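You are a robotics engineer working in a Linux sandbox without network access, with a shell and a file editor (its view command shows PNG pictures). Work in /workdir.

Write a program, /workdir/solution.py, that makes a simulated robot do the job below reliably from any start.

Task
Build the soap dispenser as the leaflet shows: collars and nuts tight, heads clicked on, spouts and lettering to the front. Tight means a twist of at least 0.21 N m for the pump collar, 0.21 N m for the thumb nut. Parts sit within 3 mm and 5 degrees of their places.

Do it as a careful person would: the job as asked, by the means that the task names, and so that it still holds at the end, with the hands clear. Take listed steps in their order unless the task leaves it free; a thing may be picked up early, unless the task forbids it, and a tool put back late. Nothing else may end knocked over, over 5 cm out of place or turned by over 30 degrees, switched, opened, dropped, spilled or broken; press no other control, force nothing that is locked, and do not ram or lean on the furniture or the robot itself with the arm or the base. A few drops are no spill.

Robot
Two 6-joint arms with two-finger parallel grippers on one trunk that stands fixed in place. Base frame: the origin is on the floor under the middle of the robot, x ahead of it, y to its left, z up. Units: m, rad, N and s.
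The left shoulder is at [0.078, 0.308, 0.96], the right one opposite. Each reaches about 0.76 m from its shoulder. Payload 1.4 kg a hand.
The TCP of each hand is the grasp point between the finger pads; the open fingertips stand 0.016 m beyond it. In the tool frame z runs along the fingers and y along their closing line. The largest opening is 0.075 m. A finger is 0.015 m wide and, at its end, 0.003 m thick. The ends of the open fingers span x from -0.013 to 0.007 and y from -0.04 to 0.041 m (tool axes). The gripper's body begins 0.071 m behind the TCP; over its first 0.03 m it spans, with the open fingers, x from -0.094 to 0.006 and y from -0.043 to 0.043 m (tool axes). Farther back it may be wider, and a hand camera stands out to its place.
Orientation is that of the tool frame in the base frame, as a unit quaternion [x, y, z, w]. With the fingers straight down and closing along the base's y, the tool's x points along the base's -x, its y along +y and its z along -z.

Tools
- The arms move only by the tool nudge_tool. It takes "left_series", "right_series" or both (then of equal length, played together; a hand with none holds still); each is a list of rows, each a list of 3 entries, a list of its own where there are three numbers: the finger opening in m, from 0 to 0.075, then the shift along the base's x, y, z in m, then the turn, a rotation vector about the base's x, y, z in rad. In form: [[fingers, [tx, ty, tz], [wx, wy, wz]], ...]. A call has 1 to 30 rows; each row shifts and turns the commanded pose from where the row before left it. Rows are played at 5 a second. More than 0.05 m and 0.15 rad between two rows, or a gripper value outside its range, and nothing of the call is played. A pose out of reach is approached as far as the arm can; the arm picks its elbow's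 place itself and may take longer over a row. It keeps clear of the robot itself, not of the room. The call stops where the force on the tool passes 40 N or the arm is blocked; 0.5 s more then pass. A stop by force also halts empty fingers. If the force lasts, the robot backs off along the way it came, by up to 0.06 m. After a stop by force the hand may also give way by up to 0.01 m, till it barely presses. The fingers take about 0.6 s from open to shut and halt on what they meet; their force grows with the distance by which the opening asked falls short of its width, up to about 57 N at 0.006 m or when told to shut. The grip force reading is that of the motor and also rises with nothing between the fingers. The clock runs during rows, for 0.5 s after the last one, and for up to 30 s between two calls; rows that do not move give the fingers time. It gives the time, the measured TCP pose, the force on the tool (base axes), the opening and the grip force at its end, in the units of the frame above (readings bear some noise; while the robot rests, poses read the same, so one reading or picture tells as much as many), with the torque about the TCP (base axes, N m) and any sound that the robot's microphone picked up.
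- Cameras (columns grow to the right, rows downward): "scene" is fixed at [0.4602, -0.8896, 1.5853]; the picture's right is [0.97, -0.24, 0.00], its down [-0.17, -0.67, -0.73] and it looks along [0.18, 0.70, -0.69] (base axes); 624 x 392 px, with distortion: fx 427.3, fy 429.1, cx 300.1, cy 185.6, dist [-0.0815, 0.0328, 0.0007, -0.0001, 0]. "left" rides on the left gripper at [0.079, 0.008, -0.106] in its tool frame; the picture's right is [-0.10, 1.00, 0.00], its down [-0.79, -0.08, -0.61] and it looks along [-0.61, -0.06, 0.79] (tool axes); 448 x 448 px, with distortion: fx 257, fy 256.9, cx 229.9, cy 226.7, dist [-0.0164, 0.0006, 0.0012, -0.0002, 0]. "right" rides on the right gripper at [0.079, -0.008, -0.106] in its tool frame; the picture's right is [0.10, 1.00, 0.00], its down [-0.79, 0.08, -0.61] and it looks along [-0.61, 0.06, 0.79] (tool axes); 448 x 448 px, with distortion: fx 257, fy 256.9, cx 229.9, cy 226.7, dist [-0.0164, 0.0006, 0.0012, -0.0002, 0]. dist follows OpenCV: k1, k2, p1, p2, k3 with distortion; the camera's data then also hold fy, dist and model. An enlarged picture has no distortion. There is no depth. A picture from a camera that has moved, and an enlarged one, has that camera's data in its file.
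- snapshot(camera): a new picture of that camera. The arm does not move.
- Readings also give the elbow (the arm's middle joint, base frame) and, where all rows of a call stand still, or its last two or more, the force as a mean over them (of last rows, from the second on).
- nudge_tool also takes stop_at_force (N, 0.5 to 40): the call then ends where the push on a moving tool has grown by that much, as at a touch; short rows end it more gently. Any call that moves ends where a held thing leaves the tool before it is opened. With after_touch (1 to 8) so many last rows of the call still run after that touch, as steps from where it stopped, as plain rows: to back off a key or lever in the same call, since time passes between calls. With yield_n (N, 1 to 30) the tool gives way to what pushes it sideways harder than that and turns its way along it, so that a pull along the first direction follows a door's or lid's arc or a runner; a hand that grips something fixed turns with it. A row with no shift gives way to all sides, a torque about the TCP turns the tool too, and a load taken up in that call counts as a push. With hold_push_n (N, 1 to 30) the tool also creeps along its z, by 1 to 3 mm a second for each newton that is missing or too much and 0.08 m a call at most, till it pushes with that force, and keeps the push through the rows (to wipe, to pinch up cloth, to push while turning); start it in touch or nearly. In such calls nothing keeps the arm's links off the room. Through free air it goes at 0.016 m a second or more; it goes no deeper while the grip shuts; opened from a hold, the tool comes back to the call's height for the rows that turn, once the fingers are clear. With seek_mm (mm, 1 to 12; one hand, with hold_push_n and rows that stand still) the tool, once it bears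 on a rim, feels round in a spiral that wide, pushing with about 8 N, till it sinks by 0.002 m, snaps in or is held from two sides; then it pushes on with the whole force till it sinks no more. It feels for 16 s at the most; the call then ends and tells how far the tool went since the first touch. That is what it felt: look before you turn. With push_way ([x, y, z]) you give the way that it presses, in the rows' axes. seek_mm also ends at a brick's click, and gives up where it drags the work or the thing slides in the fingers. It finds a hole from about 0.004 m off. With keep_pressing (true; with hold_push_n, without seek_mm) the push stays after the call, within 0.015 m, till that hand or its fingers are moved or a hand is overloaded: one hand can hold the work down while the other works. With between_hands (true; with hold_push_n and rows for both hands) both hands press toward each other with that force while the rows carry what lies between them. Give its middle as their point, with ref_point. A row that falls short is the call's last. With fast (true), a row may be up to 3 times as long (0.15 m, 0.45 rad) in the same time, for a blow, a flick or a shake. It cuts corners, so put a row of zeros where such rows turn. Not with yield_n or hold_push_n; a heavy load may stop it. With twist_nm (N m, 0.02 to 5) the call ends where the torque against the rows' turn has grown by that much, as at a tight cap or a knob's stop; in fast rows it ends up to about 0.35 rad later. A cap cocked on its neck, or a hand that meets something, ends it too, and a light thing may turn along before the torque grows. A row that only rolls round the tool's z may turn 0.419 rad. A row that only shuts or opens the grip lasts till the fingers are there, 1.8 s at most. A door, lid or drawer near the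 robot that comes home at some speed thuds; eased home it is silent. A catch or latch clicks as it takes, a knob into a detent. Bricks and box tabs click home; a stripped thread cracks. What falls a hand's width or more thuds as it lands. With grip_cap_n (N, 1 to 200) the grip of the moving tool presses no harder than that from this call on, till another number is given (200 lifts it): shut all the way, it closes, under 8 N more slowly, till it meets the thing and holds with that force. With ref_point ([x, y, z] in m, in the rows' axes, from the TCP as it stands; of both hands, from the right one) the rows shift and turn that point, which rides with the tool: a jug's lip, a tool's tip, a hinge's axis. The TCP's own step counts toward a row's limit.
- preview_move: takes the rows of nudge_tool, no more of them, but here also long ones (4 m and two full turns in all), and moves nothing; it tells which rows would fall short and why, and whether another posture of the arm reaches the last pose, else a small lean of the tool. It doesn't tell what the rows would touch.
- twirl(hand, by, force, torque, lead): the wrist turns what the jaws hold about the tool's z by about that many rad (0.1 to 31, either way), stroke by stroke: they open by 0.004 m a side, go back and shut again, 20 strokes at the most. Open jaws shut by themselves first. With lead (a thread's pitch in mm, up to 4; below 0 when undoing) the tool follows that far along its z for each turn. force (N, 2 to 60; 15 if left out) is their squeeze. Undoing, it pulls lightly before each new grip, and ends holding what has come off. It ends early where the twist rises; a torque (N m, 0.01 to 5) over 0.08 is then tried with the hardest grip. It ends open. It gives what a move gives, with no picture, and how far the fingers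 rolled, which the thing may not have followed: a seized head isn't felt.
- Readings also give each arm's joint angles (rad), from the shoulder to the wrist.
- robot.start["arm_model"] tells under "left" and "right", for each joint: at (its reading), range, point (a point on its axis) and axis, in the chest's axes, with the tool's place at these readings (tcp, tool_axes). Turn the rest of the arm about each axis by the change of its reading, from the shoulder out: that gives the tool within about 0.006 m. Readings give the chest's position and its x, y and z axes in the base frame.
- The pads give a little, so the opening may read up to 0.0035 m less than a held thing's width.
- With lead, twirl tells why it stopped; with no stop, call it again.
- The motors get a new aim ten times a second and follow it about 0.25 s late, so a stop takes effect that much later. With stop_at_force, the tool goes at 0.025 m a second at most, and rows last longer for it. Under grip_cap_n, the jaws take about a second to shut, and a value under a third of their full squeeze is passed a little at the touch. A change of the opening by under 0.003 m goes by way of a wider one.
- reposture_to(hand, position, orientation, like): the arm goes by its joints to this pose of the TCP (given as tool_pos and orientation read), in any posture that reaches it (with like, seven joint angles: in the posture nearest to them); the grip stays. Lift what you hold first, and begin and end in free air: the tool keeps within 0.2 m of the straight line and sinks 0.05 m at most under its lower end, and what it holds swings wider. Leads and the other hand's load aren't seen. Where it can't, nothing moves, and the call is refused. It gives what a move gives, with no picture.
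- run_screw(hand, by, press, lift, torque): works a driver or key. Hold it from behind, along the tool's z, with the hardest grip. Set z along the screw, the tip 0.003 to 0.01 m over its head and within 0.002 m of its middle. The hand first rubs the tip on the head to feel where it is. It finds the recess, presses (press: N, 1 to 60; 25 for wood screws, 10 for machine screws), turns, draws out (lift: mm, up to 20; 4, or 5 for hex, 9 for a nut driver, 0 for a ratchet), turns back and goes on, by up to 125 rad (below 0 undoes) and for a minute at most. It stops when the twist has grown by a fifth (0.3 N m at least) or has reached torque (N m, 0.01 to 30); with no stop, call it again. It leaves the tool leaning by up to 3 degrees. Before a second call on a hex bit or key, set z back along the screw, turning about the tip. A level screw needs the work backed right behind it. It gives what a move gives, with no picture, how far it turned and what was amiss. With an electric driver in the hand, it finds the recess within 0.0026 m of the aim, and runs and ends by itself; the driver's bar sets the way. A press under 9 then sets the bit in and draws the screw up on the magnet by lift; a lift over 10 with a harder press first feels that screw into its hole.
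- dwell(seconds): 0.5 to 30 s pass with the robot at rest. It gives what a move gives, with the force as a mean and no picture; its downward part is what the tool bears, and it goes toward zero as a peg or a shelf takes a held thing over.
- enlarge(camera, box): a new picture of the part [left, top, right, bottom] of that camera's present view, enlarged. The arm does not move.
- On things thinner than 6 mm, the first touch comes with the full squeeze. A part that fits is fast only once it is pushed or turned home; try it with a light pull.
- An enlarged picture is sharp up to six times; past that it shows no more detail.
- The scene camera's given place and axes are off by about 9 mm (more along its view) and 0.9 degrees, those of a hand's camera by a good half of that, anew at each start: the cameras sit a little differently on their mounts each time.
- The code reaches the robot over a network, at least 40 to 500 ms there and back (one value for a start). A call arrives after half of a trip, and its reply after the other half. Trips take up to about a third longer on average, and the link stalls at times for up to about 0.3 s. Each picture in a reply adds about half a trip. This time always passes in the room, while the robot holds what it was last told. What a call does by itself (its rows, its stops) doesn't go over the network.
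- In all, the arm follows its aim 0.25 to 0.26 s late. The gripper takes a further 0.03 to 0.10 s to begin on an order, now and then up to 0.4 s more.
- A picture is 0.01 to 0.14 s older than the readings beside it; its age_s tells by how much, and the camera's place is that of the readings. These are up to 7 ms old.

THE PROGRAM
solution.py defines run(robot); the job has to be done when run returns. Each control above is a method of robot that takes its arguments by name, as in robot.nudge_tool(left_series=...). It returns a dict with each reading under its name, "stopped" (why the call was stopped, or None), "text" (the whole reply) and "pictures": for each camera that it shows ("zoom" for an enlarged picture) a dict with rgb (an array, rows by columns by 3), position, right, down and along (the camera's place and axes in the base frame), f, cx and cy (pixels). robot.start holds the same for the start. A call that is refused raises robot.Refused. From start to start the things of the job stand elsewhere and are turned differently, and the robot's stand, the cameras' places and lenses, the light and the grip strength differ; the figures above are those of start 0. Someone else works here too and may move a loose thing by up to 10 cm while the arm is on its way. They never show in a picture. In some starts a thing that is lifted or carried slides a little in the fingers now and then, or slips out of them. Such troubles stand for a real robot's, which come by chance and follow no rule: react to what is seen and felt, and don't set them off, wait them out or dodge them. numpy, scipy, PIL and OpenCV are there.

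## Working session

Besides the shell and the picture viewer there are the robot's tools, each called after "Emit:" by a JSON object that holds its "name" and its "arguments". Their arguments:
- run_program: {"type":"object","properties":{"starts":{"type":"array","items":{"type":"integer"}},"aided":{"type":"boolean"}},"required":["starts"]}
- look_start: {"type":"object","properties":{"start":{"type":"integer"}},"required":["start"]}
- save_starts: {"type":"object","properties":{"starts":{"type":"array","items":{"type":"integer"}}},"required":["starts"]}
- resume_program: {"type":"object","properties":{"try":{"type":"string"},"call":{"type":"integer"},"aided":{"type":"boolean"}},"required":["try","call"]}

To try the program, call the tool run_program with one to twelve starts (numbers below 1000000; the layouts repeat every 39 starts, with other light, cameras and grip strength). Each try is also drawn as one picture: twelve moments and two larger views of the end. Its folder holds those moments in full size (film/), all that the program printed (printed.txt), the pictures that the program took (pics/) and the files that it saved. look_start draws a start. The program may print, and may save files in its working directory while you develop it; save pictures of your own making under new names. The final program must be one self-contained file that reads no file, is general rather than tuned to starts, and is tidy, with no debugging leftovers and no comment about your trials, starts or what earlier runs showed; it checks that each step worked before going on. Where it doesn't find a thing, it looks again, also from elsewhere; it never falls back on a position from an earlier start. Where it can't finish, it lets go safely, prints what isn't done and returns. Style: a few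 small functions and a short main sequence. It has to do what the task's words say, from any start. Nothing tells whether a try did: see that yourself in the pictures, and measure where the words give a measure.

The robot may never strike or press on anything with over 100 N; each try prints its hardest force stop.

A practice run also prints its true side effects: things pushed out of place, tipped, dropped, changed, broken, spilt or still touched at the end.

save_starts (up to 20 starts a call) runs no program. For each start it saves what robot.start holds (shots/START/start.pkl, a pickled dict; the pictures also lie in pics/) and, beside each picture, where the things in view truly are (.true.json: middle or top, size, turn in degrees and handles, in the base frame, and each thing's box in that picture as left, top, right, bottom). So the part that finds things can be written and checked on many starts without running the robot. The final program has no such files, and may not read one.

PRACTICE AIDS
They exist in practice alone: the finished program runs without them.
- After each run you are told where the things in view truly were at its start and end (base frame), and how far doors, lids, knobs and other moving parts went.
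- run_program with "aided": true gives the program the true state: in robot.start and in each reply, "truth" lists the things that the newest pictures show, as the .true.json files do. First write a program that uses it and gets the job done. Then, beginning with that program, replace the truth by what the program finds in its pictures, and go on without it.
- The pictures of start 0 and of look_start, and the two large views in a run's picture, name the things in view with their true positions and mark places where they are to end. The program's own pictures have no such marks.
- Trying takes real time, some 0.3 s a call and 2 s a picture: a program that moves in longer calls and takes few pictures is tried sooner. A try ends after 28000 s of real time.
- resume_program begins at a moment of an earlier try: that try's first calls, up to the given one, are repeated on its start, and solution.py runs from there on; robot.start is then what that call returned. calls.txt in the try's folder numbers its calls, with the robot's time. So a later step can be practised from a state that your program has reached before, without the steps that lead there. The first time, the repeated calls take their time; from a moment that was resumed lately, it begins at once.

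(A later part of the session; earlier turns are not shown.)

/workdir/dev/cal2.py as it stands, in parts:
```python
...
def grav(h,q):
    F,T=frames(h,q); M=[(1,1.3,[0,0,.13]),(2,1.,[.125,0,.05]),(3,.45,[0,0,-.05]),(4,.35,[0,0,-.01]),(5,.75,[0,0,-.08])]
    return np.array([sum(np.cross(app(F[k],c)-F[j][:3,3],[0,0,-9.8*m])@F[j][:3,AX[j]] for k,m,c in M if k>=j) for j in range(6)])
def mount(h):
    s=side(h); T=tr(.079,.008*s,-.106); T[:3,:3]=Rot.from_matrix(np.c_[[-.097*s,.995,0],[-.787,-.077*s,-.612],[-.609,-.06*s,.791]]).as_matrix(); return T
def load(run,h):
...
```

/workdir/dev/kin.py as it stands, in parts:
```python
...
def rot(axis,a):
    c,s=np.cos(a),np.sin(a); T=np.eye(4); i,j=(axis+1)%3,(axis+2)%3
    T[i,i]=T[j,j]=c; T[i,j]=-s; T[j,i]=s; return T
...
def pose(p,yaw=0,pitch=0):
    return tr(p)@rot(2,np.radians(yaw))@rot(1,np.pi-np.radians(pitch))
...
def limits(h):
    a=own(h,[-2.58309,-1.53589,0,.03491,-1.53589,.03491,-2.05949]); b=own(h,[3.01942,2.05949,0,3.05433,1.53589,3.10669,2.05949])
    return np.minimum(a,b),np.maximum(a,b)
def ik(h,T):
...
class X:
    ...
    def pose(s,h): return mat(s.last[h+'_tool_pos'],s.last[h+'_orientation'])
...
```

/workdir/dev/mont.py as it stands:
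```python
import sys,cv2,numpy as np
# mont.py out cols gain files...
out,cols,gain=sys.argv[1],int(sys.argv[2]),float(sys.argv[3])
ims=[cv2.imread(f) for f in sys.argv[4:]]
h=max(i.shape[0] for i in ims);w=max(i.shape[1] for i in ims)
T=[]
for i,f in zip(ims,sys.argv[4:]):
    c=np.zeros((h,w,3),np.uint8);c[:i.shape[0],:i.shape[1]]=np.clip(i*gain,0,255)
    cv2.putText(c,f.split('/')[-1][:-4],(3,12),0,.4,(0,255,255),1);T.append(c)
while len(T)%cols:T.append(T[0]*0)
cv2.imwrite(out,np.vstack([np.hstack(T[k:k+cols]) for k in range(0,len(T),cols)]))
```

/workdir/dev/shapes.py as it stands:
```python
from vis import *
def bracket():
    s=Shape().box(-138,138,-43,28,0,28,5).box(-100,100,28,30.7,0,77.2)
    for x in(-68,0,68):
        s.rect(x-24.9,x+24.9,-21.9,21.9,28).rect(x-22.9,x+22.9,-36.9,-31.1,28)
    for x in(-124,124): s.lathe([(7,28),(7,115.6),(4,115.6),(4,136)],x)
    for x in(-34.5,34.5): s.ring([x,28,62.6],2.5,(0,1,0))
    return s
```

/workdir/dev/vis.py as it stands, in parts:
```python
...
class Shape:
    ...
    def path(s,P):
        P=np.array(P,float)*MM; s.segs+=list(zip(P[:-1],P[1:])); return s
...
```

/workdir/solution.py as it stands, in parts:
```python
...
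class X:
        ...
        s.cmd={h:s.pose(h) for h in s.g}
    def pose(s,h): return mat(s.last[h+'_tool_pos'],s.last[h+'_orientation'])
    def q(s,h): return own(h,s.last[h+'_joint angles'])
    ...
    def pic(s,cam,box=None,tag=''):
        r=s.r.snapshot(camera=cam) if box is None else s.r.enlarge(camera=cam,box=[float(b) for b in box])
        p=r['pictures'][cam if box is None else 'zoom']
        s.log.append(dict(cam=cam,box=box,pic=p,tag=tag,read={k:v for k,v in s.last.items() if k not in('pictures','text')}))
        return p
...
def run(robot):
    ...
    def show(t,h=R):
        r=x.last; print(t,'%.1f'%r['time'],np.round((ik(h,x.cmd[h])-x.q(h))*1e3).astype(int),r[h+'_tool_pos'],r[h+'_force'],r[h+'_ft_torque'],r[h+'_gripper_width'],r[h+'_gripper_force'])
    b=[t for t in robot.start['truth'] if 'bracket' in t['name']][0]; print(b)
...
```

```bash
mkdir -p /workdir/src && cd /workdir/src && df -h /workdir | tail -1 && cat > a_geom.py <<'EOF'
"""Builds the soap dispenser with two soft, loosely calibrated arms.

The hand cameras fit edge models of the parts.  One Kalman filter turns these fits into the places of
all things and the errors of the arms, so each part is steered home by what is seen next to it.
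Every part has its origin under its middle, z up and its front towards -x.
"""
import itertools

import cv2
import numpy as np
from scipy.spatial import ConvexHull
from scipy.spatial.transform import Rotation

MM = 1e-3
DEG = np.pi / 180
X, Y, Z = range(3)
UP = np.array([0., 0., 1.])
TABLE = 0.75


class Trouble(Exception):
    """A step did not work out."""


# ---------------------------------------------------------------- geometry

def shift(*p):
    T = np.eye(4)
    T[:3, 3] = p[0] if len(p) == 1 else p
    return T


def turn(axis, angle):
    T = np.eye(4)
    i, j = (axis + 1) % 3, (axis + 2) % 3
    T[i, i] = T[j, j] = np.cos(angle)
    T[j, i] = np.sin(angle)
    T[i, j] = -T[j, i]
    return T


def inv(T):
    out = np.eye(4)
    out[:3, :3] = T[:3, :3].T
    out[:3, 3] = -T[:3, 3] @ T[:3, :3]
    return out


def apply(T, points):
    return np.asarray(points) @ T[:3, :3].T + T[:3, 3]


def unit(v):
    return v / (np.linalg.norm(v, axis=-1, keepdims=True) + 1e-12)


def exp6(d):
    T = shift(d[:3])
    T[:3, :3] = Rotation.from_rotvec(d[3:]).as_matrix()
    return T


def log6(T):
    return np.r_[T[:3, 3], Rotation.from_matrix(T[:3, :3]).as_rotvec()]


def adjoint(T):
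    R, (x, y, z) = T[:3, :3], T[:3, 3]
    return np.block([[R, np.array([[0, -z, y], [z, 0, -x], [-y, x, 0]]) @ R], [0 * R, R]])


def gap(A, B):
    """The shift of the origin and the turn that take pose A to pose B, in the outer axes."""
    return np.r_[B[:3, 3] - A[:3, 3], Rotation.from_matrix(B[:3, :3] @ A[:3, :3].T).as_rotvec()]


def nudged(T, d):
    """The pose that lies the gap d from T."""
    out = exp6(d) @ T
    out[:3, 3] = T[:3, 3] + d[:3]
    return out


def between(A, B, share):
    return nudged(A, share * gap(A, B))


def heading(T):
    return np.arctan2(T[1, 0], T[0, 0])


def wrap(angle):
    return (angle + np.pi) % (2 * np.pi) - np.pi


def hand_at(point, yaw, pitch):
    """A tool pose: fingers down, then swung forward by pitch, with forward lying along yaw."""
    return shift(point) @ turn(Z, yaw) @ turn(Y, np.pi - pitch)


# ---------------------------------------------------------------- arm kinematics

SHOULDER, UPPER, FORE, RISE, WRIST, CRANK, FINGER = .02, .264, .245, .06, .074, .044, .1663
AXES = Z, Y, Y, Y, X, Z
LINKS = np.eye(4), shift(SHOULDER, 0, 0), shift(0, 0, UPPER), shift(FORE, 0, RISE), shift(0, 0, -WRIST), np.eye(4)
FLANGE = shift(-CRANK, 0, -FINGER) @ turn(Y, np.pi)
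MASSES = np.array([0, 1.3, 1, .45, .35, .75])
CENTROIDS = np.array([[0, 0, 0, 1], [0, 0, .13, 1], [.125, 0, .05, 1], [0, 0, -.05, 1], [0, 0, -.01, 1], [0, 0, -.08, 1]])
STRAIGHT = -np.arctan2(FORE, RISE)
LOWEST = np.array([-2.5, -1.53, STRAIGHT + .15, -3.1, -1.53, -2.05])
HIGHEST = np.array([2.5, 2.05, 1.48, -.04, 1.53, 2.05])


def joint_frames(base, q):
    """The frames of the six joints, followed by that of the tool."""
    frames = [shift(base)]
    for link, axis, angle in zip(LINKS, AXES, q):
        frames.append(frames[-1] @ link @ turn(axis, angle))
    return np.array(frames[1:] + [frames[-1] @ FLANGE])


def joint_twists(frames, about):
    """How each joint (column) moves the point about and turns the tool."""
    axes = frames[range(6), :3, AXES]
    return np.c_[np.cross(axes, about - frames[:6, :3, 3]), axes].T


def gravity_torques(frames):
    lift = [joint_twists(frames, (frame @ centroid)[:3])[Z] for frame, centroid in zip(frames, CENTROIDS)]
    return -9.8 * MASSES @ np.tril(lift)


def solve_joints(base, T):
    """Elbow-up joint angles for one or many tool poses; a pose out of reach gets a straight elbow."""
    x, y, z = np.moveaxis((T @ [-CRANK, 0, -FINGER, 1])[..., :3] - base, -1, 0)
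    swing = np.arctan2(y, x)
    c, s = np.cos(swing)[..., None], np.sin(swing)[..., None]
    R = T[..., :3, :3] * [-1, 1, -1]
    ahead, aside = c * R[..., 0, :] + s * R[..., 1, :], c * R[..., 1, :] - s * R[..., 0, :]
    lean = np.arctan2(ahead[..., 2], R[..., 2, 2])
    r, h = np.hypot(x, y) - SHOULDER + WRIST * np.sin(lean), z + WRIST * np.cos(lean)
    fore = np.hypot(FORE, RISE)
    bend = np.arccos(np.clip((r * r + h * h - UPPER ** 2 - fore ** 2) / (2 * UPPER * fore), -1, 1))
    upper = np.arctan2(r, h) - np.arctan2(fore * np.sin(bend), UPPER + fore * np.cos(bend))
    elbow = bend + STRAIGHT
    return np.stack([swing, upper, elbow, lean - upper - elbow, -np.arcsin(np.clip(aside[..., 2], -1, 1)),
                     np.arctan2(aside[..., 0], aside[..., 1])], -1)
EOF
python3 - <<'EOF'
import sys; sys.path.insert(0,'/workdir/dev')
import kin, numpy as np
exec(open('/workdir/src/a_geom.py').read())
print(kin.limits('left'),kin.limits('right'))
T=kin.pose([.4,.1,.9],30,25)@kin.rot(0,.2); b=np.array([.06,.3,.96])
q=solve_joints(b,T); print(q,kin.ik('left',T),abs(joint_frames(b,q)[-1]-T).max(), solve_joints(b,np.array([T,T])).shape)
import cal2; print(cal2.grav('left',q),gravity_torques(joint_frames(b,q)))
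EOF
```

```text
/dev/vda        252G  1.8G   80G   3% /
(array([-3.0194, -1.5359, -1.5359, -3.1067, -1.5359, -2.0595]), array([ 2.5831,  2.0595,  1.4835, -0.0349,  1.5359,  2.0595])) (array([-2.5831, -1.5359, -1.5359, -3.1067, -1.5359, -2.0595]), array([ 3.0194,  2.0595,  1.4835, -0.0349,  1.5359,  2.0595]))
[-0.5572  0.2461  0.3227 -0.9638  0.2754  0.9809] [-0.5572  0.2461  0.3227 -0.9638  0.2754  0.9809] 1.1102230246251565e-16 (2, 6)
[ 0.   7.6  5.5  0.6 -0.2 -0. ] [ 0.   7.6  5.5  0.6 -0.2 -0. ]
```

```bash
cd /workdir/src && cat > d_arm.py <<'EOF'


# ---------------------------------------------------------------- what is believed about poses

class Belief:
    """A Kalman filter over the errors of all its members: arms, cameras and things."""

    def __init__(self):
        self.cov, self.members = np.zeros((0, 0)), []

    def join(self, member, size):
        member.belief, member.slot = self, slice(len(self.cov), len(self.cov) + size)
        self.cov = np.pad(self.cov, (0, size))
        self.members.append(member)

    def fade(self, slot, keep, spread):
        """Scales down what is known of some errors and adds fresh doubt to them."""
        keep = keep * np.ones(len(spread))
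        self.cov[slot] *= keep[:, None]
        self.cov[:, slot] *= keep
        self.cov[slot, slot] += np.diag(np.square(spread))

    def relation(self, viewer, thing):
        """The pose of a thing in the viewer's frame, and how it changes with the errors."""
        pose = thing.pose()
        return inv(viewer.pose()) @ pose, adjoint(inv(pose)) @ (thing.twists() - viewer.twists())

    def expect(self, viewer, thing):
        pose, J = self.relation(viewer, thing)
        return pose, J @ self.cov @ J.T

    def learn(self, viewer, thing, seen, weight, pull=0):
        total = np.zeros(len(self.cov))
        for _ in range(3):
            pose, J = self.relation(viewer, thing)
            gain = self.cov @ J.T @ np.linalg.inv(np.eye(6) + weight @ J @ self.cov @ J.T)
            step = gain @ (weight @ (log6(inv(pose) @ seen) + J @ total) + pull) - total
            total += step
            for member in self.members:
                member.correct(step[member.slot])
        self.cov -= gain @ weight @ J @ self.cov
        self.cov = (self.cov + self.cov.T) / 2


def doubt(level, height=0., tilt=0., yaw=0.):
    """Standard deviations of a pose, given in mm and degrees."""
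    return np.array([level * MM, level * MM, height * MM, tilt * DEG, tilt * DEG, yaw * DEG]) + 1e-5


class Thing:
    """Something with a pose in the frame of its parent: the room (None), an arm or another thing."""

    def __init__(self, belief, name, shape=None):
        self.name, self.shape, self.parent, self.local = name, shape, None, None
        belief.join(self, 6)

    def put(self, parent, local, spread):
        self.parent, self.local = parent, local
        self.belief.fade(self.slot, 0, spread)

    def loosen(self, spread):
        self.belief.fade(self.slot, 1, spread)

    def outer(self):
        return self.parent.pose() if self.parent else np.eye(4)

    def pose(self):
        return self.outer() @ self.local

    def twists(self):
        J = self.parent.twists() if self.parent else np.zeros((6, len(self.belief.cov)))
        J[:, self.slot] = adjoint(self.outer() @ shift(self.local[:3, 3]))
        return J

    def correct(self, step):
        if self.local is not None:
            self.local = nudged(self.local, step)


# ---------------------------------------------------------------- one arm

DEAD_BAND = np.array([5, 18, 14, 14, 14, 13]) * 1e-3     # how far friction lets a joint trail its command
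STIFFNESS = np.array([80, 80, 80, 10, 10, 10])           # N m per rad
# A joint's error is an offset, a sag under gravity, a backlash and a drift that changes as the arm moves.
ERRORS = np.array([[0] * 6, [0, 1, 3, 7, 7, 0], [-3, -1, 0, 0, -2, -3], [0] * 6]) * 1e-3
ERROR_SPREAD = np.array([[35] * 6, [0, 1, 2, 5, 5, 0], [1.5, 1, 1, 1, 2, 2], [1.5, 1.5, 2, 4, 4, 4]]) * 1e-3


class Arm:
    def __init__(self, robot, belief, name):
        self.robot, self.name = robot, name
        self.base = np.array([.06, .3 if name == 'left' else -.3, .96])
        belief.join(self, ERRORS.size)
        belief.fade(self.slot, 0, ERROR_SPREAD.ravel())
        self.errors, self.way, self.lead, self.held = ERRORS.copy(), np.zeros(6), np.zeros(6), None
        self.opening, self.command = WIDEST, self.tool_reading(robot.start)
        self.q = solve_joints(self.base, self.command)
        self.read(robot.start)
        self.mount = inv(self.command) @ camera_pose(robot.start['pictures'][name])
        self.camera = Thing(belief, 'camera')
        self.camera.put(self, self.mount, doubt(4, 4, .5, .5))

    def tool_reading(self, reply):
        T = shift(reply[self.name + '_tool_pos'])
        T[:3, :3] = Rotation.from_quat(reply[self.name + '_orientation']).as_matrix()
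        return T

    def read(self, reply):
        self.width, self.squeeze = reply[self.name + '_gripper_width'], reply[self.name + '_gripper_force']
        self.arrive(solve_joints(self.base, self.tool_reading(reply)))

    def arrive(self, q):
        keep = np.exp(-np.linalg.norm(q - self.q) / .6)
        self.q = q
        self.errors[-1] *= keep
        self.belief.fade(slice(self.slot.stop - 6, self.slot.stop), keep, ERROR_SPREAD[-1] * np.sqrt(1 - keep ** 2))

    def causes(self, q):
        return np.array([np.ones(6), gravity_torques(joint_frames(self.base, q)), self.way, np.ones(6)])

    def error(self, q):
        return (self.errors * self.causes(q)).sum(0)

    def joints(self):
        return self.q + self.error(self.q)

    def frames(self):
        return joint_frames(self.base, self.joints())

    def pose(self):
        return self.frames()[-1]

    def twists(self):
        J = np.zeros((6, len(self.belief.cov)))
        J[:, self.slot] = np.tile(joint_twists(self.frames(), np.zeros(3)), 4) * self.causes(self.q).ravel()
        return J

    def correct(self, step):
        self.errors += step.reshape(-1, 6)

    def slack(self, T):
        """How far the joints stay from their limits in one or many tool poses."""
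        q = solve_joints(self.base, T)
        read = q - self.errors[0]
        return np.minimum(np.minimum(read - LOWEST, HIGHEST - read).min(-1), q[..., 2] - LOWEST[2])

    def lag(self):
        return solve_joints(self.base, self.command) - self.q

    def send(self, commands, **options):
        """Plays commanded joint angles, one a row."""
        rows, limit = [], np.array([.049, .148]) * (3 if options.get('fast') else 1)
        for q in commands:
            target = joint_frames(self.base, np.clip(q, LOWEST, HIGHEST))[-1]
            step = gap(self.command, target)
            count = int((np.linalg.norm(step.reshape(2, 3), axis=1) / limit).max()) + 1
            rows += [[self.opening, *(step / count).reshape(2, 3).tolist()]] * count
            self.command = target
        for first in range(0, len(rows), 30):
            reply = self.robot.nudge_tool(**{self.name + '_series': rows[first:first + 30]}, **options)
            self.read(reply)
            if reply['stopped']:
                raise Trouble(f'the {self.name} arm was stopped: {reply["stopped"]}')
        return reply

    def follow(self, path, pace=1., hold=2, **options):
        """Moves along true joint angles, leading each joint by its dead band."""
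        path = np.array([self.q] + [q - self.error(q) for q in path])
        tools = [joint_frames(self.base, q)[-1] for q in path]
        steps = np.linalg.norm(np.reshape(list(map(gap, tools, tools[1:])), (-1, 2, 3)), axis=2)
        along = np.r_[0, np.cumsum((steps / [.04, .125]).max(1) / pace + 1e-6)]
        count = int(along[-1] + 1.6 * min(along[-1], 1)) + 1
        speed = np.minimum(np.minimum(.55 * np.arange(1, count + 1), .15 * np.arange(count, 0, -1) ** 1.6), 1)
        marks = np.cumsum(speed) / speed.sum() * along[-1]
        commands, anchor = [], self.q
        for q in np.transpose([np.interp(marks, along, joint) for joint in path.T]):
            moves = abs(q - anchor) > .002
            way, anchor = np.where(moves, np.sign(q - anchor), self.way), np.where(moves, q, anchor)
            self.lead, self.way = self.lead + DEAD_BAND * (way - self.way), way
            commands.append(q + self.lead)
        return self.send(commands + commands[-1:] * hold, **options)

    def sweep(self, poses, **options):
        """Moves through tool poses by the joints."""
        self.lead = DEAD_BAND * self.way
        corners = [self.joints(), *solve_joints(self.base, np.array(poses))]
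        return self.follow([q for a, b in zip(corners, corners[1:]) for q in np.linspace(a, b, 7)[1:]], **options)

    def slide(self, *poses, pace=.4, **options):
        """Moves through tool poses along straight lines."""
        corners = [self.pose(), *poses]
        line = [between(a, b, share) for a, b in zip(corners, poses) for share in (.25, .5, .75, 1)]
        return self.follow(solve_joints(self.base, np.array(line)), pace, **options)

    def settle(self, target, tip, allowed, tries=8):
        """Creeps until the point tip of the tool and its turn are as near the target as allowed."""
        urge, asked, before = np.zeros(6), np.zeros(6), self.q
        for _ in range(tries):
            frames = self.frames()
            now = frames[-1] @ shift(tip)
            miss = gap(now, target @ shift(tip)) / allowed
            if abs(miss).max() < 1:
                return True
            J = joint_twists(frames, now[:3, 3]) / allowed[:, None]
            step = least_effort(J, miss, self.way)
            way = np.where(step != 0, np.sign(step), self.way)
            stuck = (way == self.way) & (abs(asked) > 0) & (abs(self.q - before) < .4 * abs(asked))
            urge = np.where(stuck & (step != 0), .0015 * way, 0)
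            self.lead, self.way = self.lag() + .85 * DEAD_BAND * (way - self.way), way
            asked, before = step, self.q
            self.send([self.q + step + urge + self.lead] * 2)
        return False

    def grip(self, opening, force=200):
        self.opening = float(np.clip(opening, 0, WIDEST))
        self.send([solve_joints(self.base, self.command)], grip_cap_n=force)


def least_effort(J, miss, way):
    """Joint steps that remove a scaled miss, sparing the big joints and all reversals if it can."""
    ease = np.array([2, 2, 2, 6, 6, 6]) * 1e-3 * max(1, abs(miss).max() / 2)
    solve = lambda free: ease * free * np.linalg.solve(
        (J * ease * free).T @ (J * ease * free) + .1 * np.eye(6), (J * ease * free).T @ miss)
    free = np.ones(6)
    for joint in np.argsort(abs(solve(free)) / ease):
        trial = free * (np.arange(6) != joint)
        if (joint < 3 or solve(free)[joint] * way[joint] < 0) and abs(miss - J @ solve(trial)).max() < .6:
            free = trial
    return solve(free)
EOF
cat > /workdir/dev/e7.py <<'EOF'
import pickle
WIDEST=.075
def camera_pose(p):
    T=shift(np.array(p['position'])); T[:3,:3]=Rotation.from_matrix(np.c_[p['right'],p['down'],p['along']]).as_matrix(); return T
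np.set_printoptions(precision=1,suppress=True,linewidth=200)
def run(robot):
    belief=Belief(); A={n:Arm(robot,belief,n) for n in('left','right')}; log=[]; rng=np.random.default_rng(2); L,R=A['left'],A['right']
    T={}
    def note(r):
        for t in r['truth']: T[t['name'],tuple(t['centre'])]=t
    note(robot.start)
    def H(p,y,t): return hand_at(np.array(p),y*DEG,t*DEG)
    def zoom(a,P,size,tag):
        u=apply(inv(a.camera.pose()),P); r=np.clip(size/2*257/u[2],38,223); c=np.clip(u[:2]/u[2]*257+[230,227],r,447-r)
        rep=robot.enlarge(camera=a.name,box=[float(v) for v in(*(c-r),*(c+r))]); p=rep['pictures']['zoom']; note(rep)
        log.append(dict(cam=a.name,pic=p,tag=tag,mount=a.mount,way=a.way,width=a.width,q=a.q))
    for a in(L,R): a.sweep([H([.28,a.base[1]*1.3,1.05],0,15)],hold=4)
    for a in(L,R):
        for w in(.075,.04,.015):
            a.grip(w); zoom(a,apply(a.pose(),[0,0,0]),w+.05,'finger')
        a.grip(.075)
    def get(n): return sorted([np.array(t['centre']) for t in T.values() if n in t['name']],key=lambda c:c[1])
    def view(a,P,yaw,pitch,dist,off=20):
        G=H([0,0,0],yaw,pitch); d=G[:3,:3]@[-np.sin(off*DEG),0,np.cos(off*DEG)]
        G[:3,3]=P-d*dist-apply(G,a.mount[:3,3])
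        if a.slack(G)<.03 or G[2,3]<(.93 if G[0,3]>P[0]+.07 or a is L else .83): print('skip',G[:3,3]*100); return False
        a.sweep([G],hold=4); return True
    ins=get('insert')[1]; zoom(R,ins-[.2,0,.07],.3,'mat')
    nut=ins+[-.2,.035,-.066]; head=ins+[-.13,0,-.063]; col=ins+[-.067,0,-.065]
    for yaw,pit,d in((0,0,.22),(-60,15,.22),(60,15,.22),(0,25,.25)):
        if view(R,head,yaw,pit,d):
            zoom(R,head,.3,'mat'); zoom(R,nut,.06,'nut'); zoom(R,head,.08,'head'); zoom(R,col,.06,'collar')
    R.sweep([H([.28,-.4,1.05],0,15)])
    for t in list(T.values()):
        if 'refill' in t['name'] and t['centre'][0]<.63 and t['centre'][1]>.1:
            P=np.array(t['centre']); az=np.arctan2(P[1]-.3,P[0]-.06)/DEG
            for yaw,pit,d in((az,10,.34),(az+50,25,.34),(az-50,25,.34)):
                if view(L,P,yaw,pit,d): zoom(L,P,.17,'bottle'); log[-1]['t']=t
    P=get('lock bar')[0]
    for yaw,pit,d in((0,0,.3),(-70,10,.32),(50,10,.32)):
        if view(L,P,yaw,pit,d): zoom(L,P+[.04,0,0],.36,'lmat'); zoom(L,P+[0,-.1,0],.11,'bar')
    pickle.dump((log,list(T.values())),open('log.pkl','wb'))
    send=Arm.send; a=L
    def spy(s,c,**k):
        r=send(s,c,**k); now=s.pose(); print('   t%.1f'%r['time'],'miss',gap(now,target)*1e3,'lag',s.lag()*1e3,'way',s.way.astype(int)); return r
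    Arm.send=spy
    for k in range(6):
        target=H([rng.uniform(.38,.48),rng.uniform(.05,.3),.97],rng.uniform(-50,20),rng.uniform(15,40))
        if a.slack(target)<.05: continue
        a.sweep([shift(0,0,.025)@target]) if a.slack(shift(0,0,.025)@target)>0 else 0; a.slide(target); print(a.settle(target,np.zeros(3),doubt(.3,1.5,.7,1)))
        target=shift(0,0,-.015)@target; a.slide(target)
EOF
cd /workdir && cat src/a_geom.py dev/e7.py src/d_arm.py > solution.py
```

```text
(no output)
```

Emit:
{"name": "run_program", "arguments": {"starts": [12,11,1], "aided": true}}

```text
start 12: the program ran to its end; ended at 154 s after 106 calls; force stops 0; side effects: none; picture: runs/010_start12/film.png
truly, at the start (base frame, m): dispenser bracket middle [0.444, -0.091, 0.818], turned -94.0 degrees; shampoo plate middle [0.378, 0.225, 0.773], turned -90.0 degrees; shampoo refill middle [0.588, 0.215, 0.774], turned -10.0 degrees; pump insert middle [0.495, -0.323, 0.831], turned -90.0 degrees; conditioner plate middle [0.378, 0.135, 0.773], turned -90.0 degrees; conditioner refill middle [0.587, 0.281, 0.771], turned -122.0 degrees; pump insert middle [0.495, -0.385, 0.831], turned -90.0 degrees; body wash plate middle [0.378, 0.315, 0.773], turned -90.0 degrees; body wash refill middle [0.279, -0.031, 0.812], turned 15.0 degrees; pump insert middle [0.495, -0.447, 0.831], turned -90.0 degrees; lock bar middle [0.303, 0.225, 0.77], turned -90.0 degrees; pump collar middle [0.428, -0.315, 0.766], turned -90.0 degrees; pump head middle [0.357, -0.315, 0.768], turned -90.0 degrees; pump collar middle [0.428, -0.385, 0.766], turned -90.0 degrees; pump head middle [0.357, -0.385, 0.768], turned -90.0 degrees; pump collar middle [0.428, -0.455, 0.766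], turned -90.0 degrees
truly, at the end (base frame, m): dispenser bracket middle [0.444, -0.091, 0.818], turned -94.0 degrees; shampoo plate middle [0.378, 0.225, 0.773], turned -90.0 degrees; shampoo refill middle [0.588, 0.215, 0.774], turned -10.0 degrees; pump insert middle [0.495, -0.323, 0.831], turned -90.0 degrees; conditioner plate middle [0.378, 0.135, 0.773], turned -90.0 degrees; conditioner refill middle [0.587, 0.281, 0.771], turned -122.0 degrees; pump insert middle [0.495, -0.385, 0.831], turned -90.0 degrees; body wash plate middle [0.378, 0.315, 0.773], turned -90.0 degrees; body wash refill middle [0.279, -0.031, 0.812], turned 15.0 degrees; pump insert middle [0.495, -0.447, 0.831], turned -90.0 degrees; lock bar middle [0.303, 0.225, 0.77], turned -90.0 degrees; pump collar middle [0.428, -0.315, 0.766], turned -90.0 degrees; pump head middle [0.357, -0.315, 0.768], turned -90.0 degrees; pump collar middle [0.428, -0.385, 0.766], turned -90.0 degrees; pump head middle [0.357, -0.385, 0.768], turned -90.0 degrees; pump collar middle [0.428, -0.455, 0.766], turned -90.0 degrees
  t122.6 miss [ 0.1  0.3 -0.9  0.1  1.3 -0.7] lag [  3.2  18.6  14.  -12.6 -13.3  10.9] way [ 1  1  1 -1 -1  1]
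   t124.5 miss [ -0.3   1.7 -23.4   1.4 -10.6  -3.2] lag [  8.6 -26.9  22.7 -20.9 -14.4 -14.7] way [ 1 -1  1 -1 -1 -1]
   t126.5 miss [-0.4  1.2  0.3  2.6 -4.   5.3] lag [  5.9 -23.4  19.7 -17.4  -8.8 -10.9] way [ 1 -1  1 -1 -1 -1]
   t127.6 miss [ 0.4  0.7  0.7  2.9 -2.8  4.1] lag [  4.9 -22.4  15.6 -13.9  17.5 -11.1] way [ 1 -1  1 -1  1 -1]
   t128.8 miss [ 0.3  0.2  0.7 -0.4 -2.1  1.2] lag [  5.4 -22.4  15.6 -15.   17.1 -12.4] way [ 1 -1  1 -1  1 -1]
True
   t130.6 miss [ 1.  -0.9 -1.  -3.3  3.   0.4] lag [  4.7  18.4  12.  -14.6  14.5  -8.6] way [ 1  1  1 -1  1 -1]
   t132.6 miss [  2.4   0.3 -23.1  -2.5  -3.6   0.1] lag [  7.5  25.2 -31.8  21.   11.4 -14.7] way [ 1  1 -1  1  1 -1]
   t134.6 miss [ 0.9  0.1  2.  -3.4 -5.8  3.3] lag [  6.5 -18.6  10.9 -14.5 -11.6 -10.6] way [ 1 -1  1 -1 -1 -1]
   t135.8 miss [-0.1  0.2  3.3 -2.4 -1.6  2.3] lag [  6.1 -22.1   4.4  -7.6   9.8 -11.2] way [ 1 -1  1 -1  1 -1]
   t137.0 miss [-0.2 -0.   3.2 -2.7 -1.6  4.2] lag [  5.7 -30.2   5.4  -8.3  10.3  -8.9] way [ 1 -1  1 -1  1 -1]
   t138.1 miss [ 0.  -0.2 -0.9 -1.9 10.6  2. ] lag [  6.  -25.    1.8  -4.7   8.1 -10.8] way [ 1 -1  1 -1  1 -1]
True
   t139.9 miss [-0.3  0.2 -4.6  1.3  9.9 -0.6] lag [  6.3  12.5   9.5 -10.6 -14.5  10.2] way [ 1  1  1 -1 -1  1]
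   t142.4 miss [ -0.2  -1.3 -23.    6.8 -10.6  -5.2] lag [ -7.2 -21.5  15.7 -17.6  20.7  10.4] way [-1 -1  1 -1  1  1]
   t144.4 miss [ 0.4  0.  -1.   5.1  0.4 -5. ] lag [ -6.  -15.5  15.6 -17.3  16.  -13.1] way [-1 -1  1 -1  1 -1]
   t145.6 miss [ 0.6 -0.1  0.4  3.   1.3 -1.6] lag [ -5.3  16.7   8.3 -11.7  15.6 -13.1] way [-1  1  1 -1  1 -1]
   t146.7 miss [ 0.7 -0.1  0.6  2.4  1.2  0.3] lag [ -5.2  17.1   7.  -13.4  16.6 -13.7] way [-1  1  1 -1  1 -1]
   t147.9 miss [ 0.6 -0.3  0.7  0.5  1.  -0.2] lag [ -5.   16.1   7.7 -17.5  15.7 -15.4] way [-1  1  1 -1  1 -1]
   t149.0 miss [-0.5  0.1  0.3  0.8  5.4  4.1] lag [ -5.2  16.2   7.2 -15.8  16.5 -12.1] way [-1  1  1 -1  1 -1]
   t150.2 miss [-0.2 -0.4  0.4 -2.2  4.4  7.6] lag [-5.5 17.1  6.1  9.9 16.3 -7.3] way [-1  1  1  1  1 -1]
   t151.3 miss [-0.1 -0.4  0.6  0.7  3.1  5.7] lag [-6.6 16.8  6.2 11.8 18.8 15.8] way [-1  1  1  1  1  1]
   t152.5 miss [-0.1 -0.1  0.8  3.   3.4 -1.9] lag [-5.7 15.5  7.  11.  16.3 14.1] way [-1  1  1  1  1  1]
True
   t154.2 miss [-1.9  0.8 -3.1  7.7 10.3 -6.5] lag [ -7.1  19.7  12.2 -14.3  18.4   8.8] way [-1  1  1 -1  1  1]

start 11: the program ran to its end; ended at 153 s after 105 calls; force stops 0; side effects: none; picture: runs/010_start11/film.png
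truly, at the start (base frame, m): dispenser bracket middle [0.529, -0.079, 0.818], turned -83.0 degrees; shampoo refill middle [0.424, -0.058, 0.812], turned -122.0 degrees; pump insert middle [0.595, -0.323, 0.831], turned -90.0 degrees; conditioner plate middle [0.472, 0.142, 0.773], turned -90.0 degrees; conditioner refill middle [0.53, 0.438, 0.774], turned -91.0 degrees; pump insert middle [0.595, -0.385, 0.831], turned -90.0 degrees; body wash plate middle [0.472, 0.322, 0.773], turned -90.0 degrees; body wash refill middle [0.698, 0.165, 0.812], turned -12.0 degrees; pump insert middle [0.595, -0.447, 0.831], turned -90.0 degrees; lock bar middle [0.397, 0.232, 0.77], turned -90.0 degrees; pump collar middle [0.528, -0.315, 0.766], turned -90.0 degrees; pump head middle [0.457, -0.315, 0.768], turned -90.0 degrees; pump collar middle [0.528, -0.385, 0.766], turned -90.0 degrees; pump head middle [0.457, -0.385, 0.768], turned -90.0 degrees; pump collar middle [0.528, -0.455, 0.766], turned -90.0 degrees; pump head middle [0.457, -0.455, 0.768], turned -90.0 degrees
truly, at the end (base frame, m): dispenser bracket middle [0.529, -0.079, 0.818], turned -83.0 degrees; shampoo refill middle [0.424, -0.058, 0.812], turned -122.0 degrees; pump insert middle [0.595, -0.323, 0.831], turned -90.0 degrees; conditioner plate middle [0.472, 0.142, 0.773], turned -90.0 degrees; conditioner refill middle [0.53, 0.438, 0.774], turned -91.0 degrees; pump insert middle [0.595, -0.385, 0.831], turned -90.0 degrees; body wash plate middle [0.472, 0.322, 0.773], turned -90.0 degrees; body wash refill middle [0.698, 0.165, 0.812], turned -12.0 degrees; pump insert middle [0.595, -0.447, 0.831], turned -90.0 degrees; lock bar middle [0.397, 0.232, 0.77], turned -90.0 degrees; pump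 collar middle [0.528, -0.315, 0.766], turned -90.0 degrees; pump head middle [0.457, -0.315, 0.768], turned -90.0 degrees; pump collar middle [0.528, -0.385, 0.766], turned -90.0 degrees; pump head middle [0.457, -0.385, 0.768], turned -90.0 degrees; pump collar middle [0.528, -0.455, 0.766], turned -90.0 degrees; pump head middle [0.457, -0.455, 0.768], turned -90.0 degrees
 -0.2  0.5 -3.7 -3.4 -1.2] lag [  6.6 -17.5 -19.3   9.4 -16.    9.5] way [ 1 -1 -1  1 -1  1]
   t123.2 miss [-1.   0.9 -1.3  4.1  4.  -1.3] lag [  5.6 -17.7 -14.9 -14.  -12.1   7.1] way [ 1 -1 -1 -1 -1  1]
   t124.5 miss [-1.2  1.  -1.3  3.8  7.9  0.8] lag [  6.1 -15.6   9.9  -8.9 -12.1 -19.3] way [ 1 -1  1 -1 -1 -1]
   t125.7 miss [-0.5  0.4 -0.9 -1.2  5.  10. ] lag [  7.3 -16.4  10.9  16.1 -10.9 -10.8] way [ 1 -1  1  1 -1 -1]
   t126.9 miss [ 0.2 -0.4 -0.1 -2.3  1.3 12.1] lag [  7.6 -16.7   9.2  16.5  -9.1  -7. ] way [ 1 -1  1  1 -1 -1]
   t128.1 miss [ 0.5 -0.2  0.  -0.9  1.1  7.9] lag [  8.1 -15.5   7.4  -7.8 -10.3  11.5] way [ 1 -1  1 -1 -1  1]
False
   t129.9 miss [  0.4  -1.3  -1.6  -1.9   2.1 -12.2] lag [  6.7  22.6   9.6 -10.2   7.1   6.4] way [ 1  1  1 -1  1  1]
   t132.1 miss [  2.4   0.5 -24.2  -5.9  -3.2  -4.8] lag [  9.6  24.5 -26.2  16.2   6.  -14.2] way [ 1  1 -1  1  1 -1]
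   t134.1 miss [-0.7  1.   3.5 -3.4 -5.5  3.7] lag [  8.  -25.3  14.5 -11.  -12.  -11.6] way [ 1 -1  1 -1 -1 -1]
   t135.3 miss [ 0.7 -0.7  2.8 -9.3 -4.5  3.1] lag [  7.  -28.2  10.6 -11.1   7.3  -9.2] way [ 1 -1  1 -1  1 -1]
   t136.6 miss [-0.6  0.2 -0.8 -4.7  9.1  4.9] lag [  7.7 -25.7  11.8  -9.1 -13.7  -8.8] way [ 1 -1  1 -1 -1 -1]
   t137.8 miss [-0.3 -0.1 -0.6 -3.5  8.9  9.8] lag [  6.4 -24.1   8.8  18.6   9.9  -3.3] way [ 1 -1  1  1  1 -1]
True
   t139.6 miss [-1.1 -0.3 -2.4 -0.7 10.3 -0.1] lag [ 7.6 14.1 11.4 -8.2  7.7 12.1] way [ 1  1  1 -1  1  1]
   t142.2 miss [ -2.   -2.6 -22.6  -2.9  -4.7 -10.1] lag [ -6.8 -25.1  16.4 -12.9  12.2  11.2] way [-1 -1  1 -1  1  1]
   t144.2 miss [ -0.9  -1.6  -0.3   0.7   1.4 -10.6] lag [ -9.1 -18.9  16.1 -15.3  10.9   6.9] way [-1 -1  1 -1  1  1]
   t145.4 miss [ 1.5 -0.2  1.7 -4.2 -5.3 -6.1] lag [ -6.7 -20.   11.7   6.4   8.1   5.2] way [-1 -1  1  1  1  1]
   t146.7 miss [ 1.8  1.1  1.5 -3.9 -2.7 -2.1] lag [  0.7 -18.4 -19.8   9.5   7.6   5.9] way [ 1 -1 -1  1  1  1]
   t147.9 miss [-0.8  0.6 -2.4 -0.9  3.8 -7.2] lag [  1.6 -19.9 -11.6   2.9   6.9   4.7] way [ 1 -1 -1  1  1  1]
   t149.1 miss [-0.6  0.6 -2.3 -1.   3.8 -7.2] lag [  2.5 -19.2  16.3 -22.    6.8   4.4] way [ 1 -1  1 -1  1  1]
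   t150.3 miss [-1.2  0.7 -2.2 -0.9  7.4 -5.3] lag [  4.7  12.5  18.2 -15.8   6.5   7.2] way [ 1  1  1 -1  1  1]
   t151.5 miss [-0.2 -0.   0.4 -2.3  3.5 -6. ] lag [  4.   12.6  14.9 -11.3   6.8   7. ] way [ 1  1  1 -1  1  1]
True
   t153.3 miss [ 0.5  1.4 -1.3  3.6 -1.4  5.6] lag [  6.6  13.9  22.3 -20.3 -12.3 -11.3] way [ 1  1  1 -1 -1 -1]

start 1: the program ran to its end; ended at 123 s after 96 calls; force stops 0; side effects: none; picture: runs/010_start1/film.png
truly, at the start (base frame, m): dispenser bracket middle [0.375, -0.098, 0.818], turned 75.0 degrees; shampoo plate middle [0.428, 0.225, 0.773], turned -90.0 degrees; shampoo refill middle [0.649, 0.242, 0.812], turned 115.0 degrees; pump insert middle [0.545, -0.323, 0.831], turned -90.0 degrees; conditioner plate middle [0.428, 0.135, 0.773], turned -90.0 degrees; conditioner refill middle [0.614, 0.143, 0.812], turned 11.0 degrees; pump insert middle [0.545, -0.385, 0.831], turned -90.0 degrees; body wash plate middle [0.428, 0.315, 0.773], turned -90.0 degrees; body wash refill middle [0.487, 0.007, 0.771], turned -38.0 degrees; pump insert middle [0.545, -0.447, 0.831], turned -90.0 degrees; lock bar middle [0.353, 0.225, 0.77], turned -90.0 degrees; pump collar middle [0.478, -0.315, 0.766], turned -90.0 degrees; pump head middle [0.407, -0.315, 0.768], turned -90.0 degrees; pump collar middle [0.478, -0.385, 0.766], turned -90.0 degrees; pump head middle [0.407, -0.385, 0.768], turned -90.0 degrees; pump collar middle [0.478, -0.455, 0.766], turned -90.0 degrees
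truly, at the end (base frame, m): dispenser bracket middle [0.375, -0.098, 0.818], turned 75.0 degrees; shampoo plate middle [0.428, 0.225, 0.773], turned -90.0 degrees; shampoo refill middle [0.649, 0.242, 0.812], turned 115.0 degrees; pump insert middle [0.545, -0.323, 0.831], turned -90.0 degrees; conditioner plate middle [0.428, 0.135, 0.773], turned -90.0 degrees; conditioner refill middle [0.614, 0.143, 0.812], turned 11.0 degrees; pump insert middle [0.545, -0.385, 0.831], turned -90.0 degrees; body wash plate middle [0.428, 0.315, 0.773], turned -90.0 degrees; body wash refill middle [0.487, 0.007, 0.771], turned -38.0 degrees; pump insert middle [0.545, -0.447, 0.831], turned -90.0 degrees; lock bar middle [0.353, 0.225, 0.77], turned -90.0 degrees; pump collar middle [0.478, -0.315, 0.766], turned -90.0 degrees; pump head middle [0.407, -0.315, 0.768], turned -90.0 degrees; pump collar middle [0.478, -0.385, 0.766], turned -90.0 degrees; pump head middle [0.407, -0.385, 0.768], turned -90.0 degrees; pump collar middle [0.478, -0.455, 0.766], turned -90.0 degrees
iss [ 0.9  1.9  0.3  1.9 -2.4  0.7] lag [  9.9  16.1  13.4 -14.6 -14.1 -17.8] way [ 1  1  1 -1 -1 -1]
   t95.2 miss [-0.  -0.2  1.1  0.2 -2.1  0.2] lag [  8.9  14.   12.5 -13.9 -12.9 -17. ] way [ 1  1  1 -1 -1 -1]
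True
   t96.9 miss [-0.2 -0.1 -0.2  2.   0.1  2.9] lag [  8.2  15.7  14.5 -14.7 -10.1 -14.9] way [ 1  1  1 -1 -1 -1]
   t98.8 miss [  2.4   1.6 -24.2   0.9  -6.2   0.8] lag [  9.   21.5 -21.6  12.6  10.8 -16.7] way [ 1  1 -1  1  1 -1]
   t100.8 miss [ 0.9  1.7  2.5 -0.8 -6.3 -1.5] lag [  9.3 -19.3   9.9 -12.1  12.4 -18.6] way [ 1 -1  1 -1  1 -1]
   t101.8 miss [ 0.2  0.6  1.9 -0.6 -4.3  0.3] lag [ 10.2 -23.8 -13.9 -12.7  13.8 -18.7] way [ 1 -1 -1 -1  1 -1]
   t102.9 miss [-0.1 -0.6  1.6 -6.7 -3.1  1.4] lag [  9.7 -29.2 -12.  -14.3  11.4 -17.5] way [ 1 -1 -1 -1  1 -1]
   t104.0 miss [-0.  -0.9 -0.7 -5.2  4.9  2.7] lag [  9.1 -25.4 -15.9 -10.6 -11.4 -15.7] way [ 1 -1 -1 -1 -1 -1]
   t105.0 miss [-0.  -0.6 -0.9 -5.2  4.9  2.7] lag [  9.8 -25.7 -14.7 -11.9 -16.8 -16.3] way [ 1 -1 -1 -1 -1 -1]
   t106.1 miss [-1.8 -0.1 -1.9 -2.1 10.6  3.3] lag [  9.4   3.1  -9.5  -9.4 -19.4 -16.1] way [ 1  1 -1 -1 -1 -1]
   t107.2 miss [-1.2  1.  -1.5  5.6  9.   4.5] lag [  8.9   4.8  18.   -7.  -13.7 -17.1] way [ 1  1  1 -1 -1 -1]
   t108.2 miss [ 1.8  0.2  1.8  1.2 -2.2  4.9] lag [  9.1   9.2   4.6  22.3   8.6 -16.1] way [ 1  1  1  1  1 -1]
   t109.3 miss [  2.7  -0.2   1.6  -0.4 -10.2   4.8] lag [  8.7   5.1 -18.6  10.4  11.5 -15.8] way [ 1  1 -1  1  1 -1]
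False
   t111.0 miss [ 0.9 -0.3 -2.3 -2.   0.3  7.9] lag [  9.3  12.6  13.  -13.5   9.2  11.8] way [ 1  1  1 -1  1  1]
   t113.7 miss [ -1.3  -2.2 -23.2  -1.1  -8.9  -7.6] lag [ -7.1 -25.5  20.2 -19.3  16.6  12.1] way [-1 -1  1 -1  1  1]
   t115.6 miss [-0.1 -0.8 -0.9  2.2 -0.3 -8.3] lag [ -7.2 -17.7  17.9 -19.4  13.    6.3] way [-1 -1  1 -1  1  1]
   t116.6 miss [ 0.1 -0.4 -0.1  3.2 -0.3 -8.3] lag [ -8.5  12.9  15.  -17.2  13.4   5. ] way [-1  1  1 -1  1  1]
   t117.8 miss [ 0.5  0.5  0.1  2.6 -0.4 -6.4] lag [ -7.8  12.5  14.3 -17.6  12.3   4.1] way [-1  1  1 -1  1  1]
   t118.8 miss [ 0.5  0.5  0.3  1.8  1.5 -4.4] lag [ -7.4  14.   11.5 -15.3  15.8   6.3] way [-1  1  1 -1  1  1]
   t119.9 miss [-0.9 -0.1 -0.1 -2.2  7.3 -7.4] lag [ -7.4  12.9  12.1 -12.1  14.5   6.6] way [-1  1  1 -1  1  1]
   t121.0 miss [-0.3  0.2 -0.1 -3.8  6.5 -6.8] lag [-5.3 13.6 11.8 13.4 -9.6  5.9] way [-1  1  1  1 -1  1]
True
   t122.6 miss [-0.6  1.7 -1.8 -2.5 11.3 -0. ] lag [  4.   16.4  12.  -11.  -19.  -16.7] way [ 1  1  1 -1 -1 -1]
```

```bash
cd /workdir
python3 - <<'EOF'
import pickle,cv2,numpy as np
for s in(12,11,1):
    L,T=pickle.load(open(f'runs/010_start{s}/log.pkl','rb'))
    print(s,' '.join('%d:%s'%(i,e['tag']) for i,e in enumerate(L)))
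    for i,e in enumerate(L): cv2.imwrite(f'dev/d/{s}_{i}.png',e['pic']['rgb'][::-1,::-1,::-1])
EOF
python3 dev/mont.py dev/v.png 4 1.25 dev/d/12_{0,1,2,5,7,8,9,13}.png dev/d/11_{12,16,17,18}.png
```

```text
12 0:finger 1:finger 2:finger 3:finger 4:finger 5:finger 6:mat 7:mat 8:nut 9:head 10:collar 11:mat 12:nut 13:head 14:collar 15:mat 16:nut 17:head 18:collar 19:mat 20:nut 21:head 22:collar 23:bottle 24:bottle 25:bottle 26:bottle 27:bottle 28:lmat 29:bar 30:lmat 31:bar 32:lmat 33:bar
11 0:finger 1:finger 2:finger 3:finger 4:finger 5:finger 6:mat 7:mat 8:nut 9:head 10:collar 11:mat 12:nut 13:head 14:collar 15:mat 16:nut 17:head 18:collar 19:mat 20:nut 21:head 22:collar 23:bottle 24:bottle 25:bottle 26:lmat 27:bar 28:lmat 29:bar 30:lmat 31:bar
1 0:finger 1:finger 2:finger 3:finger 4:finger 5:finger 6:mat 7:mat 8:nut 9:head 10:collar 11:mat 12:nut 13:head 14:collar 15:mat 16:nut 17:head 18:collar 19:mat 20:nut 21:head 22:collar 23:lmat 24:bar 25:lmat 26:bar 27:lmat 28:bar
```

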